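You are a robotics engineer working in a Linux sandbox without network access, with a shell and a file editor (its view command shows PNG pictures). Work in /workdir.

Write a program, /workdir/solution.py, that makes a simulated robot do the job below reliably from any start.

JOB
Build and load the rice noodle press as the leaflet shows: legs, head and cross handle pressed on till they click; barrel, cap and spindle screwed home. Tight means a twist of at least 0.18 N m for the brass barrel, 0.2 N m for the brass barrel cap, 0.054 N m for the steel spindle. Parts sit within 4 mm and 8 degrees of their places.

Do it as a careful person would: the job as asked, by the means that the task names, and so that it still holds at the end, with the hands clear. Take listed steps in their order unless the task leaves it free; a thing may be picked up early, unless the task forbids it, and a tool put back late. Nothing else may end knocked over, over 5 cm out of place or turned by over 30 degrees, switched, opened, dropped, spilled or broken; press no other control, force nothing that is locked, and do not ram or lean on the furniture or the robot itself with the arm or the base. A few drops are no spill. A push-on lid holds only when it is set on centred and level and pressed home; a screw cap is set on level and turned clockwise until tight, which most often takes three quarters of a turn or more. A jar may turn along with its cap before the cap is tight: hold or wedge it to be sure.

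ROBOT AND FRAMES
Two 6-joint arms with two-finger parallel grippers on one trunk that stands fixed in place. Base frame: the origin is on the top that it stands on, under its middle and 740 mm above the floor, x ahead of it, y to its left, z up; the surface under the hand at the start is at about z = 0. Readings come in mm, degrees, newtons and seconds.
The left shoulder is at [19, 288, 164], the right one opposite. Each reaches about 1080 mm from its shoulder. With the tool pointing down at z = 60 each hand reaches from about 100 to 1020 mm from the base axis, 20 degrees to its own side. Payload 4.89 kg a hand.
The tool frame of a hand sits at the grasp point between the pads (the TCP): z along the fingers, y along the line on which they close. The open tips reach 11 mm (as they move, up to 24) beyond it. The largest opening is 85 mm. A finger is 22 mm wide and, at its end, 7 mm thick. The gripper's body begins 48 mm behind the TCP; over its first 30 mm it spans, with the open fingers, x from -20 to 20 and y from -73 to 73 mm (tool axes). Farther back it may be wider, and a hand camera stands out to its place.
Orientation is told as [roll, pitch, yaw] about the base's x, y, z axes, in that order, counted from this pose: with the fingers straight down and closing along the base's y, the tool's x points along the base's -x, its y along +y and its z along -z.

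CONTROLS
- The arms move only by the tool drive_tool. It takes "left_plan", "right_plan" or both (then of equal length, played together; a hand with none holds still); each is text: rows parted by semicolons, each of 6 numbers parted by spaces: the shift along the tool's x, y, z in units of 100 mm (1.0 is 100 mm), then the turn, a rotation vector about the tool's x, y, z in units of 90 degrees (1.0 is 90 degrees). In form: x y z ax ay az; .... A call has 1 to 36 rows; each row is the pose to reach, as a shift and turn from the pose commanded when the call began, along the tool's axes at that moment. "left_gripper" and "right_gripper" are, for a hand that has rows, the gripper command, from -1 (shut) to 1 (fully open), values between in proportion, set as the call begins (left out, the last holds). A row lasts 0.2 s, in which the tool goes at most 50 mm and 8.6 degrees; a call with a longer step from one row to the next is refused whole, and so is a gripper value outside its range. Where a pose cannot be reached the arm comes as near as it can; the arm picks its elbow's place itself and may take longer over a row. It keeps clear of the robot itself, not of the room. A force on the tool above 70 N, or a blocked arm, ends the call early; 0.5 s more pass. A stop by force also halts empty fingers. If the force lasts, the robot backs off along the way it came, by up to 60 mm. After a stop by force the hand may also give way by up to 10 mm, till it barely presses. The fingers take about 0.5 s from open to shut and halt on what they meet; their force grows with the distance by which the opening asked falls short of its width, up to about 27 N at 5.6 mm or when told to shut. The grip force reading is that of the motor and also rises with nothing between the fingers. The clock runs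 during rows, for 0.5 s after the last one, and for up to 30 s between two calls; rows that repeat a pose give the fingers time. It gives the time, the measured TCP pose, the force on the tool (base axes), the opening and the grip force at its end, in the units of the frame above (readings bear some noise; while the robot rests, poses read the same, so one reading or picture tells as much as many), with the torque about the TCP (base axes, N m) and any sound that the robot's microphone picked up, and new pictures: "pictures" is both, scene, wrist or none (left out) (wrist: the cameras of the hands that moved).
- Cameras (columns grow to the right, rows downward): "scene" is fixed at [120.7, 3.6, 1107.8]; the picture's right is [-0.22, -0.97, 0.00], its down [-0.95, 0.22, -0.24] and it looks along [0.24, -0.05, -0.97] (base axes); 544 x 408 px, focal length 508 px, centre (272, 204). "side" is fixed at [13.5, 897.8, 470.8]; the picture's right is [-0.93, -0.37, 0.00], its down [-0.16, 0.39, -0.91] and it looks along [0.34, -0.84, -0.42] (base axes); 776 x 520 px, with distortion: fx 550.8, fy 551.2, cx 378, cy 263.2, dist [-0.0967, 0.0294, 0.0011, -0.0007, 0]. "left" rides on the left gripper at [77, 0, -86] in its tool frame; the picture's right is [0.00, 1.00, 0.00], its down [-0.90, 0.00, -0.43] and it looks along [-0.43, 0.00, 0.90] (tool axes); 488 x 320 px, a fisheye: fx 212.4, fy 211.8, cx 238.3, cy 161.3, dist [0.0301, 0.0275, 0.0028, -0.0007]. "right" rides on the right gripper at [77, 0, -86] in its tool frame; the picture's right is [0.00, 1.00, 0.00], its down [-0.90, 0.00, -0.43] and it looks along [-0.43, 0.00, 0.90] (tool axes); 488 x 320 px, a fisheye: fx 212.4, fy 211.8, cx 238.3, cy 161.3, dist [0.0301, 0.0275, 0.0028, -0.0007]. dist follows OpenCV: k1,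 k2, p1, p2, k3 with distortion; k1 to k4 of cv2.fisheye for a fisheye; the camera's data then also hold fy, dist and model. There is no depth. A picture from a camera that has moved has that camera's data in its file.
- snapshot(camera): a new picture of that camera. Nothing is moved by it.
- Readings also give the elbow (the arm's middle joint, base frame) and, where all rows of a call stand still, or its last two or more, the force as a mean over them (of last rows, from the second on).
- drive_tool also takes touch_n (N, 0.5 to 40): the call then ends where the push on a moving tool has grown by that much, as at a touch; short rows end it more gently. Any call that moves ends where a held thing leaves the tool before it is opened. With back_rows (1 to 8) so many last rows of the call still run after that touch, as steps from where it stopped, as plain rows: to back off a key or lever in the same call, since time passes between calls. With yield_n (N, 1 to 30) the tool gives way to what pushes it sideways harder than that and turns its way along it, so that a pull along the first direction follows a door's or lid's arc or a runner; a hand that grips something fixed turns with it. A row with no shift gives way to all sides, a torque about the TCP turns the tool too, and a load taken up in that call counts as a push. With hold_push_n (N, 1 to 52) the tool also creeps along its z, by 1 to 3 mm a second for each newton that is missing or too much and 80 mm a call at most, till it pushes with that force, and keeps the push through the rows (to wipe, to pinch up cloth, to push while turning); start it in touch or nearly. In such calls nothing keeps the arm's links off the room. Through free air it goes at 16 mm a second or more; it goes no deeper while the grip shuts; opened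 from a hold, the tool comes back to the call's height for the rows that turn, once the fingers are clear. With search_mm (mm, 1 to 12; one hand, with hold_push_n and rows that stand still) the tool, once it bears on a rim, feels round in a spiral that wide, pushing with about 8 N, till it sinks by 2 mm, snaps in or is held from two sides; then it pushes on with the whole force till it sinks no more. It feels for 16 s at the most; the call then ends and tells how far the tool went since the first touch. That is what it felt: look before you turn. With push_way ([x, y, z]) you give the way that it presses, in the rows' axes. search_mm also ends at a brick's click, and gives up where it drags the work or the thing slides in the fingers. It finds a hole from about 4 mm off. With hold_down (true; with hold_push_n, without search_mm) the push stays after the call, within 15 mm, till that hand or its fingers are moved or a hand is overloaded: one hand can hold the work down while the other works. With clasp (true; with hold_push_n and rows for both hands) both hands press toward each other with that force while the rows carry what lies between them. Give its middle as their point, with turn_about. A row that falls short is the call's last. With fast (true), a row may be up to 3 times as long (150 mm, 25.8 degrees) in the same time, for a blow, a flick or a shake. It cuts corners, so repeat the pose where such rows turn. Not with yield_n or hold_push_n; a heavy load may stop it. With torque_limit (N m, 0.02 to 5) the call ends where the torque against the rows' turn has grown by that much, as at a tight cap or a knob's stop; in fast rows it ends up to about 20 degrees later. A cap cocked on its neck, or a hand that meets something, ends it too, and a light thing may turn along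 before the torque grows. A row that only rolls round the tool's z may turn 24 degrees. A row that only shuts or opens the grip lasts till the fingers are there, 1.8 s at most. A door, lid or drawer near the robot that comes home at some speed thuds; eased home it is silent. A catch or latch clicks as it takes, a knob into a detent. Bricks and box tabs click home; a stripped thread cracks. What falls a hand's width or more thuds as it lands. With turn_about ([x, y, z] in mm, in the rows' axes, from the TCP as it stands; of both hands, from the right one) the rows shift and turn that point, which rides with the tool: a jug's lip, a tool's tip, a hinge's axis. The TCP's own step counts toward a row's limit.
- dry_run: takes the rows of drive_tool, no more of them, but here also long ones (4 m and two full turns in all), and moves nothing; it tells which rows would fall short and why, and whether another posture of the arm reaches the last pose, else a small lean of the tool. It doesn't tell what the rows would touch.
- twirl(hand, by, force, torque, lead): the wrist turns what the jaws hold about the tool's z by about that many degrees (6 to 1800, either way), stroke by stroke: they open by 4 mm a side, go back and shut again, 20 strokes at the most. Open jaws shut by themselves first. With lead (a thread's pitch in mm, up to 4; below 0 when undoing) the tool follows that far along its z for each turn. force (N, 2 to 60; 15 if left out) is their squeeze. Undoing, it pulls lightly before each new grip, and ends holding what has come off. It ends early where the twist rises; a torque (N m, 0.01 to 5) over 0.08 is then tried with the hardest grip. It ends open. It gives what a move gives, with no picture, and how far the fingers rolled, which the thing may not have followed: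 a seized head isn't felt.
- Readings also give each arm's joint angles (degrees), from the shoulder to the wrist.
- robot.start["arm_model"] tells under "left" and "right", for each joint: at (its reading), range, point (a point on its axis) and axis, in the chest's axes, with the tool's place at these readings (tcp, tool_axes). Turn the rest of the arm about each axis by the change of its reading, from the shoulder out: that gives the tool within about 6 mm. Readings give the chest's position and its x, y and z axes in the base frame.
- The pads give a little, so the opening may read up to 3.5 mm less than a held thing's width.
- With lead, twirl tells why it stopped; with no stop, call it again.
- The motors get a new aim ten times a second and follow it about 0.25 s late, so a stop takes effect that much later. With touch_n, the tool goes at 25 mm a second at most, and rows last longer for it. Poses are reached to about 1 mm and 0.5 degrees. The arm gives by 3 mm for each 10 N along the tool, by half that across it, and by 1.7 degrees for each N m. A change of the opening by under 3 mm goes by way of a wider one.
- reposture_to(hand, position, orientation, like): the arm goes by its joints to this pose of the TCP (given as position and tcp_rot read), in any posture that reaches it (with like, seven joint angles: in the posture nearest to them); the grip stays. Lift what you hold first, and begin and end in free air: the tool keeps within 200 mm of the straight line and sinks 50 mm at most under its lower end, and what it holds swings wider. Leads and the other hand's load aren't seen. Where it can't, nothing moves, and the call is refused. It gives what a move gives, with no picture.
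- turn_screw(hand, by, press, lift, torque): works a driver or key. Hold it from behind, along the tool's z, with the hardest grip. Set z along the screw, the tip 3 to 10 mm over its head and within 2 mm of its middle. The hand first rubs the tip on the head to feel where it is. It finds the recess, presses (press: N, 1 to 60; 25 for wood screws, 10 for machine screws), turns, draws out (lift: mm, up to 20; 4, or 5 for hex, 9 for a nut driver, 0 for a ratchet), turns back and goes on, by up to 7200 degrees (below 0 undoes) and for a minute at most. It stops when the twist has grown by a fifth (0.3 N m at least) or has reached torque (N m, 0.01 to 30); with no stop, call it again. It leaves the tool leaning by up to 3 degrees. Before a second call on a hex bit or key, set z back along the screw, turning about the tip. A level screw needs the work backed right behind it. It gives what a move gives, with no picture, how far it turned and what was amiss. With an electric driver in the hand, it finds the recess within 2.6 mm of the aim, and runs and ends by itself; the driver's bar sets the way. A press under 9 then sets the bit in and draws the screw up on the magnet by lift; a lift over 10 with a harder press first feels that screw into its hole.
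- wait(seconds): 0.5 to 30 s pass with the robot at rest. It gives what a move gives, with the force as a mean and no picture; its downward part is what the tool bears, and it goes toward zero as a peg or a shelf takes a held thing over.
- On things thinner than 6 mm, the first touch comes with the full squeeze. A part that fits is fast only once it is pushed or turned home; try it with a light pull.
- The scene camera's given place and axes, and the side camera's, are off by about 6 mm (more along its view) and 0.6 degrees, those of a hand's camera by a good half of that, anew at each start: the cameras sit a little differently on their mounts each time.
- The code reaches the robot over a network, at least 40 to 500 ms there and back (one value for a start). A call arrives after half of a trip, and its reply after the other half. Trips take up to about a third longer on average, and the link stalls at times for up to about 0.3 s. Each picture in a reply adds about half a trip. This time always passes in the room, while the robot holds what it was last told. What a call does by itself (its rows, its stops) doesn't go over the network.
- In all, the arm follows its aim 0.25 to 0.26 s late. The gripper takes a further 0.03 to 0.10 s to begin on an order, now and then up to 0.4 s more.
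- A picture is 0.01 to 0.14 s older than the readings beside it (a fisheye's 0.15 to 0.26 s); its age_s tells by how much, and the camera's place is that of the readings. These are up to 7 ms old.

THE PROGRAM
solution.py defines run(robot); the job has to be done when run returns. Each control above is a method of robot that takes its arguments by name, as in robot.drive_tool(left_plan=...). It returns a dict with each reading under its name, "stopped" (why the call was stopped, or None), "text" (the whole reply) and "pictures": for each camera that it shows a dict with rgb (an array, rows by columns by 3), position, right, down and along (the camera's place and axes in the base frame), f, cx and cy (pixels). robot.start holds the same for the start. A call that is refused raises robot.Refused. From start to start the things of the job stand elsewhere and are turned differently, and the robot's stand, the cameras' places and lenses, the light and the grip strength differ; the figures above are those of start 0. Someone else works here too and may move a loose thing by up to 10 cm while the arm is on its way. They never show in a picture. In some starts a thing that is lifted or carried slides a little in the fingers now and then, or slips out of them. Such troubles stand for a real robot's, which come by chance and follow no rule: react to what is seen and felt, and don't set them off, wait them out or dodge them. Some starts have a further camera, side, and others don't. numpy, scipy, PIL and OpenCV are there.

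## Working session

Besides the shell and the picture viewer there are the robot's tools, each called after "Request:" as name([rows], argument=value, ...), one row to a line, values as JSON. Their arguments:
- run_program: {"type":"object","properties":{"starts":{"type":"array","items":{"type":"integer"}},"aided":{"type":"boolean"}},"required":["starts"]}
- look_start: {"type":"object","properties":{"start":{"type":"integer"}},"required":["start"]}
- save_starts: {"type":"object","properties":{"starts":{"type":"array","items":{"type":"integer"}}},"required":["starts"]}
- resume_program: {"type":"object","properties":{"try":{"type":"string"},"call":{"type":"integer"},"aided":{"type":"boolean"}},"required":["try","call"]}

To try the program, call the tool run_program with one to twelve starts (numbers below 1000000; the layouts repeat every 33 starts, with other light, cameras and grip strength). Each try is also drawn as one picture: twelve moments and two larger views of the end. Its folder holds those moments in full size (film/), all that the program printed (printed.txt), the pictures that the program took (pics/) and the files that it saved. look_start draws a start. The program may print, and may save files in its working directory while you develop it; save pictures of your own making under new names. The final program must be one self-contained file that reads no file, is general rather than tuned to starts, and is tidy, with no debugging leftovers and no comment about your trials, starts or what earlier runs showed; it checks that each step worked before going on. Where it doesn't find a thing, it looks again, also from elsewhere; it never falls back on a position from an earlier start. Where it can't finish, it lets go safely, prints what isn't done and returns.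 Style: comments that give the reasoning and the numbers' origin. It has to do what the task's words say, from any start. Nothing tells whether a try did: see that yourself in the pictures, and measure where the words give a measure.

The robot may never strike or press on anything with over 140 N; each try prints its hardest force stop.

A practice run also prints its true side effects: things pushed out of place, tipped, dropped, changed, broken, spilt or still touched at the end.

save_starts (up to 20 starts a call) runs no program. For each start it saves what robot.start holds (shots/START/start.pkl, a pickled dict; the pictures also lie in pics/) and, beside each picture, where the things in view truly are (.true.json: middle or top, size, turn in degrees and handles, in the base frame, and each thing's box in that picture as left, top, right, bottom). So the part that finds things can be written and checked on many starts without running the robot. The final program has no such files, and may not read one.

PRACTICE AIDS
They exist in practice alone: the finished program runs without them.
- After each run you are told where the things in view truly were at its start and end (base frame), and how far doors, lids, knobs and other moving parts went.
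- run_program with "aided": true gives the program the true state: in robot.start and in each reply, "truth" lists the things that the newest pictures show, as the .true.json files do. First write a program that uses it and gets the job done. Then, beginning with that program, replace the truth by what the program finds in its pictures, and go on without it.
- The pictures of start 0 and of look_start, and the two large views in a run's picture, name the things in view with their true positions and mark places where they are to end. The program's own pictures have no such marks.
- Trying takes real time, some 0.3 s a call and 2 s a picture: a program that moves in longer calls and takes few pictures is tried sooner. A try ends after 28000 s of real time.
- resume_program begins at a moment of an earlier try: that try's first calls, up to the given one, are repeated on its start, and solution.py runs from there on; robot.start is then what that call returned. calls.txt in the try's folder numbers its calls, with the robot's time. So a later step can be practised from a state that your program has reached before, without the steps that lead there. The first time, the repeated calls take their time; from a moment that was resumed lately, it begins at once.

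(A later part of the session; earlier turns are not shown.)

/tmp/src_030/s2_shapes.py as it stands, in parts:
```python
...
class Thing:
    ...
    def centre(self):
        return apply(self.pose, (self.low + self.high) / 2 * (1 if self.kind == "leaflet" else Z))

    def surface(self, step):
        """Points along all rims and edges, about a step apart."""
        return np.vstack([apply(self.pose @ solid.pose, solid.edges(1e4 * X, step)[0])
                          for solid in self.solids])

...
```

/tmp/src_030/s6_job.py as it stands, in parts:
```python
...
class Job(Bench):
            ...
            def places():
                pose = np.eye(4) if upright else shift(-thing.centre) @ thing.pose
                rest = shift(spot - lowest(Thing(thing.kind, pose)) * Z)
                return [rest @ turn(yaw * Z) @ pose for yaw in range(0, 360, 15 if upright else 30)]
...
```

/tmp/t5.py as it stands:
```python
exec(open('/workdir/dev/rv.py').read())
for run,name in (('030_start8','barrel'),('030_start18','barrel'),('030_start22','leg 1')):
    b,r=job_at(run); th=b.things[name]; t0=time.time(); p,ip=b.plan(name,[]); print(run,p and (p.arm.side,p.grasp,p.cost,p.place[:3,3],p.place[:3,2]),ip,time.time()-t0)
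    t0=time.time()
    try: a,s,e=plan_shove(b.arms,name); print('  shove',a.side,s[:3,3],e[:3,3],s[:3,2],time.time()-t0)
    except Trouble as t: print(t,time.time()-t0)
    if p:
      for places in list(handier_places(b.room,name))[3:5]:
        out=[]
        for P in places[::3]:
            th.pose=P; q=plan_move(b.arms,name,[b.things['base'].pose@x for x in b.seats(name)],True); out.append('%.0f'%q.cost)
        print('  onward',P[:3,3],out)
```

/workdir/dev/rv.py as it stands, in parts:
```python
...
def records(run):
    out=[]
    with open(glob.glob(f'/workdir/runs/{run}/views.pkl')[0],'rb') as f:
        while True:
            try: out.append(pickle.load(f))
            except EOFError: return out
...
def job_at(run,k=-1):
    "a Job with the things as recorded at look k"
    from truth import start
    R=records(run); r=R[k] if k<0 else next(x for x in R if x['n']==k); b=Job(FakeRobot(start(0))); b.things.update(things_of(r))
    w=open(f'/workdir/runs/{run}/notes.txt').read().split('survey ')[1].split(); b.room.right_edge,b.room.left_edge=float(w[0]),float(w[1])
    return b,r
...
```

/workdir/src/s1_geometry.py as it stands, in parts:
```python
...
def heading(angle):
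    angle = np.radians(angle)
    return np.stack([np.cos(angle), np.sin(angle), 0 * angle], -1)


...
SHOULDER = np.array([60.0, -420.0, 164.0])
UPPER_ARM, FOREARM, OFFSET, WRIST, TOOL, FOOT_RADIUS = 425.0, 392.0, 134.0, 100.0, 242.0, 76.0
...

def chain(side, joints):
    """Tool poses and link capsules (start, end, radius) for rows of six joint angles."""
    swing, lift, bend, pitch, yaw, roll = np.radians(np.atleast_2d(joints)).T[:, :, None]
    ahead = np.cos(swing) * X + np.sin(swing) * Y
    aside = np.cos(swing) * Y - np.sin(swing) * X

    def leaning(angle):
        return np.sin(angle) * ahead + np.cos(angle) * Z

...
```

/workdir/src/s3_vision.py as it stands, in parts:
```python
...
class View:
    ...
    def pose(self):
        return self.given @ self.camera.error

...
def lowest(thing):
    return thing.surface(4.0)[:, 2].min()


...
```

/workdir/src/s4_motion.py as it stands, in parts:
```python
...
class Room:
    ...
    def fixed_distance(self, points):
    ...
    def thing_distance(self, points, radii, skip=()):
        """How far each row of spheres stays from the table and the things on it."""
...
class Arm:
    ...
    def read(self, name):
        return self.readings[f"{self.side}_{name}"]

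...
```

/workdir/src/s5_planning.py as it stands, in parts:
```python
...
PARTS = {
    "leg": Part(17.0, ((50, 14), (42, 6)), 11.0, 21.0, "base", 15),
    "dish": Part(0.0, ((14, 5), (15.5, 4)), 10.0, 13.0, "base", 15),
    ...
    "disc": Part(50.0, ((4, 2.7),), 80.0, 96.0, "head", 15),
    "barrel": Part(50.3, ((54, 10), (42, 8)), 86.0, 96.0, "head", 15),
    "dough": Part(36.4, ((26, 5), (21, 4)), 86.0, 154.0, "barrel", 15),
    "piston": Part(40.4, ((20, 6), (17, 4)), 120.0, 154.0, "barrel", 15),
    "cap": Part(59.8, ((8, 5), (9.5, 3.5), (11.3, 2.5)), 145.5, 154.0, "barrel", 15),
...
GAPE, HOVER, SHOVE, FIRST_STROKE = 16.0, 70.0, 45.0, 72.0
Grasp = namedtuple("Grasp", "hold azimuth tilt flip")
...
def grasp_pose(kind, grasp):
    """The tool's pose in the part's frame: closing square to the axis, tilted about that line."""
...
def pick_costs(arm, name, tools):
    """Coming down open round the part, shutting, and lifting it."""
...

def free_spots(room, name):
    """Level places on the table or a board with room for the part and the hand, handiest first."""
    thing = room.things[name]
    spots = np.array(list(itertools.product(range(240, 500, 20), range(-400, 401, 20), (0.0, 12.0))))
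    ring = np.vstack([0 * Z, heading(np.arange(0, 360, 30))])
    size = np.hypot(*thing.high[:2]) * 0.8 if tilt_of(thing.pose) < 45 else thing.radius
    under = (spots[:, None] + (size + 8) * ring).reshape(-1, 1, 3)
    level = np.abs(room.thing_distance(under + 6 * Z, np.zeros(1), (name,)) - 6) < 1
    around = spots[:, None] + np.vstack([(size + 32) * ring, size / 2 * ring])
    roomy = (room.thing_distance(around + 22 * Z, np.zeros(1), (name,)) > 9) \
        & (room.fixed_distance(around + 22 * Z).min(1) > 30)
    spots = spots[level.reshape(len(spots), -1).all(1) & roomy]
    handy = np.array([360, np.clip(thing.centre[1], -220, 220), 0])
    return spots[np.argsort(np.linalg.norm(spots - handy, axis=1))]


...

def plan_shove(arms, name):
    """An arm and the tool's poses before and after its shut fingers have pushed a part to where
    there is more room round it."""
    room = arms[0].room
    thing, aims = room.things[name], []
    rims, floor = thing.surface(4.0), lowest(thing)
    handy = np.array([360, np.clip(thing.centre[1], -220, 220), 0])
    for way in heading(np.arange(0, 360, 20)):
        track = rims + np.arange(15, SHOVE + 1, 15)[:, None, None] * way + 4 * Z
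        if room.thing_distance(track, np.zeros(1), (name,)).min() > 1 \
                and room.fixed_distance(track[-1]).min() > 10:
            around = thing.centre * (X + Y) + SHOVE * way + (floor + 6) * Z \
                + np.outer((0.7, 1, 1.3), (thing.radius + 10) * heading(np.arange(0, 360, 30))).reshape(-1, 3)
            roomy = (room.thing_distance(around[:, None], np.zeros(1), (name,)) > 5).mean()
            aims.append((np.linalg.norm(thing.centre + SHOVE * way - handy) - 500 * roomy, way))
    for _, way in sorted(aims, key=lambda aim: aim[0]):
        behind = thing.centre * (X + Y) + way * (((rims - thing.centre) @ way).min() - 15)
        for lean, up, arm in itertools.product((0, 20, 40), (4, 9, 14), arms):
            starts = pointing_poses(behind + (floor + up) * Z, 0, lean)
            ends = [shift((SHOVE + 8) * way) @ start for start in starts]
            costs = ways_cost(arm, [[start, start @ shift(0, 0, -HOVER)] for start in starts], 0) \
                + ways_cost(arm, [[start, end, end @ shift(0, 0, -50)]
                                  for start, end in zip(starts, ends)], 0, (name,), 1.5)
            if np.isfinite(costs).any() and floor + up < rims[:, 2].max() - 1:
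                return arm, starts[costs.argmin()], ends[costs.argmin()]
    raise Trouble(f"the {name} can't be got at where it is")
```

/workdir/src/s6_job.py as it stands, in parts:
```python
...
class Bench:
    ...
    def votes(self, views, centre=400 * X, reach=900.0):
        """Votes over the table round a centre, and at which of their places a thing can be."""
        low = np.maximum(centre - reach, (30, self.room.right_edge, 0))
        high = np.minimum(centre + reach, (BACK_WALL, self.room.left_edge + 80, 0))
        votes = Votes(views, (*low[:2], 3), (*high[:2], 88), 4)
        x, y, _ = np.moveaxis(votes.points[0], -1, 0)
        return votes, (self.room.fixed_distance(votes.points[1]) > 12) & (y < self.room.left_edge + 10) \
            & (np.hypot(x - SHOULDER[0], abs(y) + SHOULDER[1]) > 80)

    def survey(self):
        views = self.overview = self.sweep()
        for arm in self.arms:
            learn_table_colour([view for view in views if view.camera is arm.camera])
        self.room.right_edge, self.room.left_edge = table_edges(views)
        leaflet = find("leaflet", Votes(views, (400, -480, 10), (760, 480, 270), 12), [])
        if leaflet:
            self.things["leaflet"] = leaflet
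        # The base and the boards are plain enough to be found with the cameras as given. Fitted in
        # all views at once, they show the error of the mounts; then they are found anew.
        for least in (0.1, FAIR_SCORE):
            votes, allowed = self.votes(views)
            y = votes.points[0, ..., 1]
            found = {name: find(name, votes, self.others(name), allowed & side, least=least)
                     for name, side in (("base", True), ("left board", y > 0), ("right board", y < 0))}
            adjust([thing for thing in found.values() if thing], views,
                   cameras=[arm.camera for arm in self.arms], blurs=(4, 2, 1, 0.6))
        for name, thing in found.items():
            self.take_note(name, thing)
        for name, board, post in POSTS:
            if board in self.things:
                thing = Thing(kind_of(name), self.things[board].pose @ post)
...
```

```bash
cd /workdir && python3 - <<'E'
p='src/s6_job.py'; s=open(p).read()
old=s[s.index('        x, y, _ = np.moveaxis(votes.points[0], -1, 0)'):s.index('    def survey(self):')]
new='''        x, y, _ = np.moveaxis(votes.points[0], -1, 0)
        # Close to the wall or the leaflet, pale votes are most likely their own.
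        return votes, np.clip(self.room.fixed_distance(votes.points[1]) / 30 - 0.3, 0, 1) \\
            * (y < self.room.left_edge + 10) * (np.hypot(x - SHOULDER[0], abs(y) + SHOULDER[1]) > 80)

'''
s=s.replace(old,new).replace("allowed & side","allowed * side").replace('and at which of their places a thing can be."""','and how likely a thing is at each of their places."""')
open(p,'w').write(s)
E
cat > /tmp/t8.py <<'E'
exec(open('/workdir/dev/rv.py').read())
for run in ('030_start8','030_start18','030_start24','030_start13'):
  b,r=job_at(run) if run[-2:] in('t8','18') else job_at(run,records(run)[17]['n']); name='barrel'; th=b.things[name]
  print(run,th.centre,th.pose[:3,2],b.room.right_edge,b.things['base'].centre,[(n,t.centre.round()) for n,t in b.things.items() if np.linalg.norm(t.centre-th.centre)<200])
  for arm in b.arms:
    for hold in ((60,8),(54,10),(42,8),(34,8),(26,8),(18,8),(34,4),(26,4)):
      out=[]
      for tilt in range(-135,136,15):
        gs=[Grasp(hold,az,tilt,0) for az in range(0,360,15)]
        c=pick_costs(arm,name,[th.pose@grasp_pose('barrel',g) for g in gs])
        if np.isfinite(c).any(): out.append(f'{tilt}:{c.min():.0f}')
      print('  ',arm.side,hold,out)
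E
python3 /tmp/t8.py
```

```text
030_start8 [ 220.3 -446.5   24.6] [-0. -1. -0.] -565.0 [304.3  22.2   9.7] [('handle', array([ 307., -307.,   26.])), ('barrel', array([ 220., -446.,   25.])), ('piston', array([ 155., -294.,   13.]))]
   left (60, 8) []
   left (54, 10) []
   left (42, 8) []
   left (34, 8) []
   left (26, 8) ['-90:16', '90:18']
   left (18, 8) ['-90:5', '90:7']
   left (34, 4) ['-120:24', '-105:13', '105:16', '120:23']
   left (26, 4) ['-105:13', '-90:18', '90:20', '105:15', '120:23']
   right (60, 8) []
   right (54, 10) []
   right (42, 8) []
   right (34, 8) []
   right (26, 8) []
   right (18, 8) []
   right (34, 4) ['-120:30', '-105:21', '105:22', '120:30']
   right (26, 4) ['-120:28', '-105:20', '105:21', '120:29']
030_start18 [ 401.3 -441.9   23.4] [-0. -1.  0.] -570.0 [332.1  42.1   9.6] [('handle', array([ 323., -294.,   27.])), ('barrel', array([ 401., -442.,   23.]))]
   left (60, 8) ['-135:1', '-120:1', '-105:1', '105:3', '120:3', '135:3']
   left (54, 10) ['-135:7', '-120:1', '-105:1', '105:3', '120:3', '135:3']
   left (42, 8) ['-120:1', '-105:1', '-90:15', '90:18', '105:3', '120:3', '135:3']
   left (34, 8) ['-120:1', '-105:1', '-90:1', '90:3', '105:3', '120:3', '135:3']
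   left (26, 8) ['-120:1', '-105:1', '-90:1', '90:3', '105:3', '120:3', '135:3']
   left (18, 8) ['-120:1', '-105:1', '-90:1', '90:3', '105:3', '120:3', '135:3']
   left (34, 4) ['-120:1', '-105:1', '-90:1', '90:4', '105:3', '120:3', '135:3']
   left (26, 4) ['-120:1', '-105:1', '-90:1', '90:3', '105:3', '120:3', '135:3']
   right (60, 8) ['-135:2', '-120:2', '-105:1', '105:2', '120:2', '135:2']
   right (54, 10) ['-135:8', '-120:2', '-105:1', '105:2', '120:2', '135:2']
   right (42, 8) ['-120:2', '-105:2', '105:2', '120:2', '135:2']
   right (34, 8) ['-120:2', '-105:2', '-90:10', '90:11', '105:2', '120:2', '135:2']
   right (26, 8) ['-120:2', '-105:2', '-90:6', '90:7', '105:2', '120:2', '135:2']
   right (18, 8) ['-120:2', '-105:2', '-90:1', '90:2', '105:2', '120:2', '135:3']
   right (34, 4) ['-120:2', '-105:2', '-90:10', '90:11', '105:2', '120:2', '135:2']
   right (26, 4) ['-120:2', '-105:2', '-90:6', '90:7', '105:2', '120:2', '135:2']
030_start24 [ 401.8 -431.5   24.3] [-0. -1.  0.] -575.0 [338.5  20.2  10.1] [('handle', array([ 323., -295.,   26.])), ('barrel', array([ 402., -431.,   24.])), ('dough', array([ 250., -355.,   29.]))]
   left (60, 8) ['-135:5', '-120:1', '-105:1', '105:3', '120:3', '135:3']
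   left (54, 10) ['-135:16', '-120:1', '-105:1', '105:3', '120:3', '135:3']
   left (42, 8) ['-120:1', '-105:1', '-90:8', '90:11', '105:3', '120:3', '135:3']
   left (34, 8) ['-120:1', '-105:1', '-90:1', '90:3', '105:3', '120:3', '135:3']
   left (26, 8) ['-120:1', '-105:1', '-90:1', '90:3', '105:3', '120:3', '135:3']
   left (18, 8) ['-120:1', '-105:1', '-90:1', '90:3', '105:3', '120:3', '135:3']
   left (34, 4) ['-120:1', '-105:1', '-90:1', '90:3', '105:3', '120:3', '135:3']
   left (26, 4) ['-120:1', '-105:1', '-90:1', '90:3', '105:3', '120:3', '135:3']
   right (60, 8) ['-135:6', '-120:2', '-105:1', '105:2', '120:2', '135:2']
   right (54, 10) ['-135:22', '-120:2', '-105:1', '105:2', '120:2', '135:2']
   right (42, 8) ['-120:2', '-105:2', '-90:7', '90:8', '105:2', '120:2', '135:2']
   right (34, 8) ['-120:2', '-105:2', '-90:3', '90:4', '105:2', '120:2', '135:2']
   right (26, 8) ['-120:2', '-105:2', '-90:1', '-75:25', '75:27', '90:2', '105:2', '120:2', '135:2']
   right (18, 8) ['-120:2', '-105:2', '-90:1', '-75:22', '75:24', '90:2', '105:2', '120:2', '135:2']
   right (34, 4) ['-120:2', '-105:2', '-90:3', '90:4', '105:2', '120:2', '135:2']
   right (26, 4) ['-120:2', '-105:2', '-90:1', '-75:25', '75:26', '90:2', '105:2', '120:2', '135:2']
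030_start13 [ 458.9 -127.9   24.3] [1. 0. 0.] -525.0 [263.7  94.3  10.2] [('right board', array([ 278., -190.,   17.])), ('barrel', array([ 459., -128.,   24.])), ('dough', array([ 392., -295.,   29.]))]
   left (60, 8) ['-135:1', '-120:1', '-105:1', '-90:1', '-75:3', '75:5', '90:3', '105:3', '120:3', '135:3']
   left (54, 10) ['-135:1', '-120:1', '-105:1', '-90:1', '-75:3', '75:5', '90:3', '105:3', '120:3', '135:3']
   left (42, 8) ['-135:1', '-120:1', '-105:1', '-90:1', '-75:1', '75:3', '90:3', '105:3', '120:3', '135:3']
   left (34, 8) ['-135:1', '-120:1', '-105:1', '-90:1', '-75:1', '75:3', '90:3', '105:3', '120:3', '135:3']
   left (26, 8) ['-135:1', '-120:1', '-105:1', '-90:1', '-75:1', '-60:11', '60:13', '75:3', '90:3', '105:3', '120:3', '135:3']
   left (18, 8) ['-135:1', '-120:1', '-105:1', '-90:1', '-75:1', '-60:5', '60:7', '75:3', '90:3', '105:3', '120:3', '135:3']
   left (34, 4) ['-135:1', '-120:1', '-105:1', '-90:1', '-75:1', '75:3', '90:3', '105:3', '120:3', '135:3']
   left (26, 4) ['-135:1', '-120:1', '-105:1', '-90:1', '-75:1', '-60:11', '60:13', '75:3', '90:3', '105:3', '120:3', '135:3']
   right (60, 8) ['-135:0', '-120:0', '-105:0', '-90:0', '-75:2', '-60:9', '75:13', '90:3', '105:3', '120:3', '135:3']
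   right (54, 10) ['-135:0', '-120:0', '-105:0', '-90:0', '-75:3', '-60:14', '75:8', '90:3', '105:3', '120:3', '135:3']
   right (42, 8) ['-135:0', '-120:0', '-105:0', '-90:0', '-75:0', '-60:2', '60:21', '75:6', '90:3', '105:3', '120:3', '135:3']
   right (34, 8) ['-135:0', '-120:0', '-105:0', '-90:0', '-75:0', '-60:2', '60:20', '75:6', '90:3', '105:3', '120:3', '135:3']
   right (26, 8) ['-135:1', '-120:0', '-105:0', '-90:0', '-75:0', '-60:2', '60:19', '75:5', '90:3', '105:3', '120:3', '135:3']
   right (18, 8) ['-135:2', '-120:0', '-105:0', '-90:0', '-75:0', '-60:3', '60:18', '75:5', '90:3', '105:3', '120:3', '135:5']
   right (34, 4) ['-135:0', '-120:0', '-105:0', '-90:0', '-75:0', '-60:0', '60:20', '75:6', '90:3', '105:3', '120:3', '135:3']
   right (26, 4) ['-135:0', '-120:0', '-105:0', '-90:0', '-75:0', '-60:0', '60:19', '75:5', '90:3', '105:3', '120:3', '135:3']
```

```bash
cd /workdir && python3 - <<'E'
p='src/s5_planning.py'; s=open(p).read()
s=s.replace('((50, 14), (42, 6)), 11.0','((50, 14), (42, 6), (42, 3)), 11.0')
s=s.replace('((54, 10), (42, 8)), 86.0','((54, 10), (42, 8), (34, 4), (26, 8)), 86.0')
s=s.replace('((26, 5), (21, 4)), 86.0','((26, 5), (21, 4), (17, 3)), 86.0')
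s=s.replace('((20, 6), (17, 4)), 120.0','((20, 6), (17, 4), (13, 3)), 120.0')
old=s[s.index('def plan_shove(arms, name):'):s.index('    for _, way in sorted(aims')]
new='''def plan_shove(arms, name):
    """An arm and the tool's poses before and after its shut fingers have pushed a part to where
    there is more room round it."""
    room = arms[0].room
    thing, aims = room.things[name], []
    rims, floor = thing.surface(4.0), lowest(thing)
    rings = np.vstack([size * (thing.radius + 10) * heading(np.arange(0, 360, 30)) for size in (0.7, 1, 1.3)])

    def awkward(centre):
        around = centre * (X + Y) + (floor + 6) * Z + rings
        roomy = (room.thing_distance(around[:, None], np.zeros(1), (name,)) > 5).mean()
        return np.linalg.norm(centre - handy_spot(thing)) - 500 * roomy

    for way in heading(np.arange(0, 360, 20)):
        track = rims + np.arange(15, SHOVE + 1, 15)[:, None, None] * way + 4 * Z
        gain = awkward(thing.centre) - awkward(thing.centre + SHOVE * way)
        if gain > 0 and room.thing_distance(track, np.zeros(1), (name,)).min() > 1 \\
                and room.fixed_distance(track[-1]).min() > 10:
            aims.append((-gain, way))
'''
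s=s.replace(old,new)
s=s.replace('''    handy = np.array([360, np.clip(thing.centre[1], -220, 220), 0])
    return spots[np.argsort(np.linalg.norm(spots - handy, axis=1))]''','''    return spots[np.argsort(np.linalg.norm(spots - handy_spot(thing), axis=1))]''')
s=s.replace('''def free_spots(room, name):''','''def handy_spot(thing):
    """The nearest point of the line along which both hands can lean any way."""
    return np.array([360, np.clip(thing.centre[1], -220, 220), 0])


def free_spots(room, name):''')
open(p,'w').write(s)
E
python3 /tmp/t5.py; cat dev/main_click.py
```

```text
030_start8 ('left', Grasp(hold=(26, 8), azimuth=255, tilt=90, flip=0), 168.05497734688993, array([304.6,  21.8,  85.2]), array([ 0., -0.,  1.])) True 3.2728328704833984
  shove left [ 275.3 -424.9   30.9] [ 225.5 -443.1   30.9] [-0.3 -0.2 -0.9] 12.507525444030762
  onward [404.7 223.4  37.9] ['60', '59', '69', '64', '61', '83', '81', '59']
  onward [284.7 223.4  37.9] ['70', '56', '56', '41', '86', '104', '90', '59']
030_start18 ('left', Grasp(hold=(34, 4), azimuth=285, tilt=90, flip=0), 147.23797737190628, array([331.9,  42.2,  85.1]), array([-0.,  0.,  1.])) True 2.9644904136657715
  shove left [ 443.9 -469.3   28.9] [ 403.3 -435.2   28.9] [ 0.  -0.3 -0.9] 0.7540903091430664
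  onward [ 365.1 -177.1   37.1] ['70', '57', '48', '44', '44', '48', '76', '91']
  onward [345.1 262.9  37.1] ['58', '32', '56', '45', '58', '95', '90', '56']
030_start22 None False 74.62167572975159
the leg 1 can't be got at where it is 0.14014554023742676


# ---- click experiment
def _since(b): return _G['snd'][b:]
def _twist_test(s,tag):
    old=PARTS['cap']; PARTS['cap']=old._replace(holds=((9.5,3.5),))
    try:
        arm,home=s.screwing_pose(s.arms[0],'cap',shift(*s.things['base'].pose[:2,3],145.5))
        b=len(_G['snd']); arm.travel(shift(0,0,75)@home,72); arm.line(home,0.2,touch_n=6); arm.settle(home); a0=_since(b)
        b=len(_G['snd']); arm.set_opening(0); a1=_since(b)
        b=len(_G['snd']); arm.roll(30); arm.line(shift(0,0,2.5)@arm.aim,0.05); a2=_since(b); tw=arm.read('torque')[2]
        b=len(_G['snd']); arm.line(shift(0,0,-2.5)@arm.aim,0.05); arm.set_opening(72); arm.back_off(); arm.call('wait',seconds=2); a3=_since(b)
        _note('TWIST',tag,f'come[{a0}] grip[{a1}] twist[{a2}] release[{a3}]',tw)
    finally: PARTS['cap']=old
def _build(s):
    s.survey()
    for name in LEAFLET_ORDER:
        s.fit_part(name)
        if name != "handle" and (name in THREADS or s.readings["popped"]):
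            s.press_joints(2)
        if name=='spindle':
            _twist_test(s,'after spindle')
            c=s.things['cap'].pose[:3,3]
            s.press_joints(2); _twist_test(s,'after 7N on spindle')
            s.press(c+13*Z,34,7); s.press_joints(2); _twist_test(s,'after 7N on cap')
            s.press(c+13*Z,34,25); s.press_joints(2)
    ok=s.press_joints(10); _note('FINAL',ok,'net',_G['snd'].count('+')-_G['snd'].count('-'))
    b=len(_G['snd']); del s.built['handle']; plan,_=s.take('handle'); _note('PULL HANDLE',_since(b))
    b=len(_G['snd']); s.set_aside(plan.arm); s.doubted.clear(); _note('aside',_since(b))
    _twist_test(s,'end')
Job.build=_build
```

```bash
cd /workdir && python3 - <<'E'
p='src/s5_planning.py'; s=open(p).read()
old=s[s.index('    rings = np.vstack([size'):s.index('    for _, way in sorted(aims')]
new='''    rings = np.vstack([size * (thing.radius + 10) * heading(np.arange(0, 360, 30)) for size in (0.7, 1, 1.3)])
    for way in heading(np.arange(0, 360, 20)):
        track = rims + np.arange(15, SHOVE + 1, 15)[:, None, None] * way + 4 * Z
        centre = thing.centre * (X + Y) + SHOVE * way
        if room.thing_distance(track, np.zeros(1), (name,)).min() > 1 \\
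                and room.fixed_distance(track[-1]).min() > 10 \\
                and foot_distance(centre) > min(foot_distance(thing.centre), 250):
            around = centre + (floor + 6) * Z + rings
            roomy = (room.thing_distance(around[:, None], np.zeros(1), (name,)) > 5).mean()
            aims.append((np.linalg.norm(centre - handy_spot(thing)) - 500 * roomy, way))
'''
s=s.replace(old,new)
open(p,'w').write(s)
p='src/s1_geometry.py'; s=open(p).read()
s=s.replace('''def chain(side, joints):''','''def foot_distance(points):
    """How far points lie from the axis of the nearer arm's foot."""
    return np.hypot(points[..., 0] - SHOULDER[0], np.abs(points[..., 1]) + SHOULDER[1])


def chain(side, joints):''')
open(p,'w').write(s)
p='src/s6_job.py'; s=open(p).read()
old=s[s.index('        x, y, _ = np.moveaxis(votes.points[0], -1, 0)'):s.index('    def survey(self):')]
new='''        places = votes.points[1]
        # Close to the wall or the leaflet, pale votes are most likely their own.
        return votes, np.clip(self.room.fixed_distance(places) / 30 - 0.3, 0, 1) \\
            * (places[..., 1] < self.room.left_edge + 10) * (foot_distance(places) > FOOT_RADIUS)

'''
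s=s.replace(old,new)
open(p,'w').write(s)
E
cat > /tmp/t5.py <<'E'
exec(open('/workdir/dev/rv.py').read())
for run,name in (('030_start8','barrel'),('030_start22','leg 1')):
    b,r=job_at(run); th=b.things[name]; print(th.centre,th.pose[:3,2],b.things['base'].centre)
    t0=time.time()
    try: a,s,e=plan_shove(b.arms,name); print('  shove',a.side,s[:3,3],e[:3,3],s[:3,2],time.time()-t0)
    except Trouble as t: print(t,time.time()-t0)
E
python3 /tmp/t5.py; dev/build.sh dev/main_dev.py; python3 dev/lint.py; python3 dev/survey_test.py 031_start15
```

```text
[ 220.3 -446.5   24.6] [-0. -1. -0.] [304.3  22.2   9.7]
the barrel can't be got at where it is 20.261956453323364
[355.4  25.8   7.6] [-0.7  0.7 -0. ] [318.8 -75.8  10. ]
  shove left [311.5  25.8  36.4] [364.5  25.8  36.4] [ 0.  0. -1.] 0.2357330322265625
2113 solution.py
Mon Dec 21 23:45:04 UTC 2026
undefined angle top
undefined spoke top
undefined y top
undefined socket top
undefined way top
undefined holder top
undefined name top
undefined post top
attr? solids
attr? back
attr? border
attr? count
attr? share
attr? normals
attr? goes
attr? bevel
031_start15 58s doubted set() dish [nan nan nan] s0.99 t11
```

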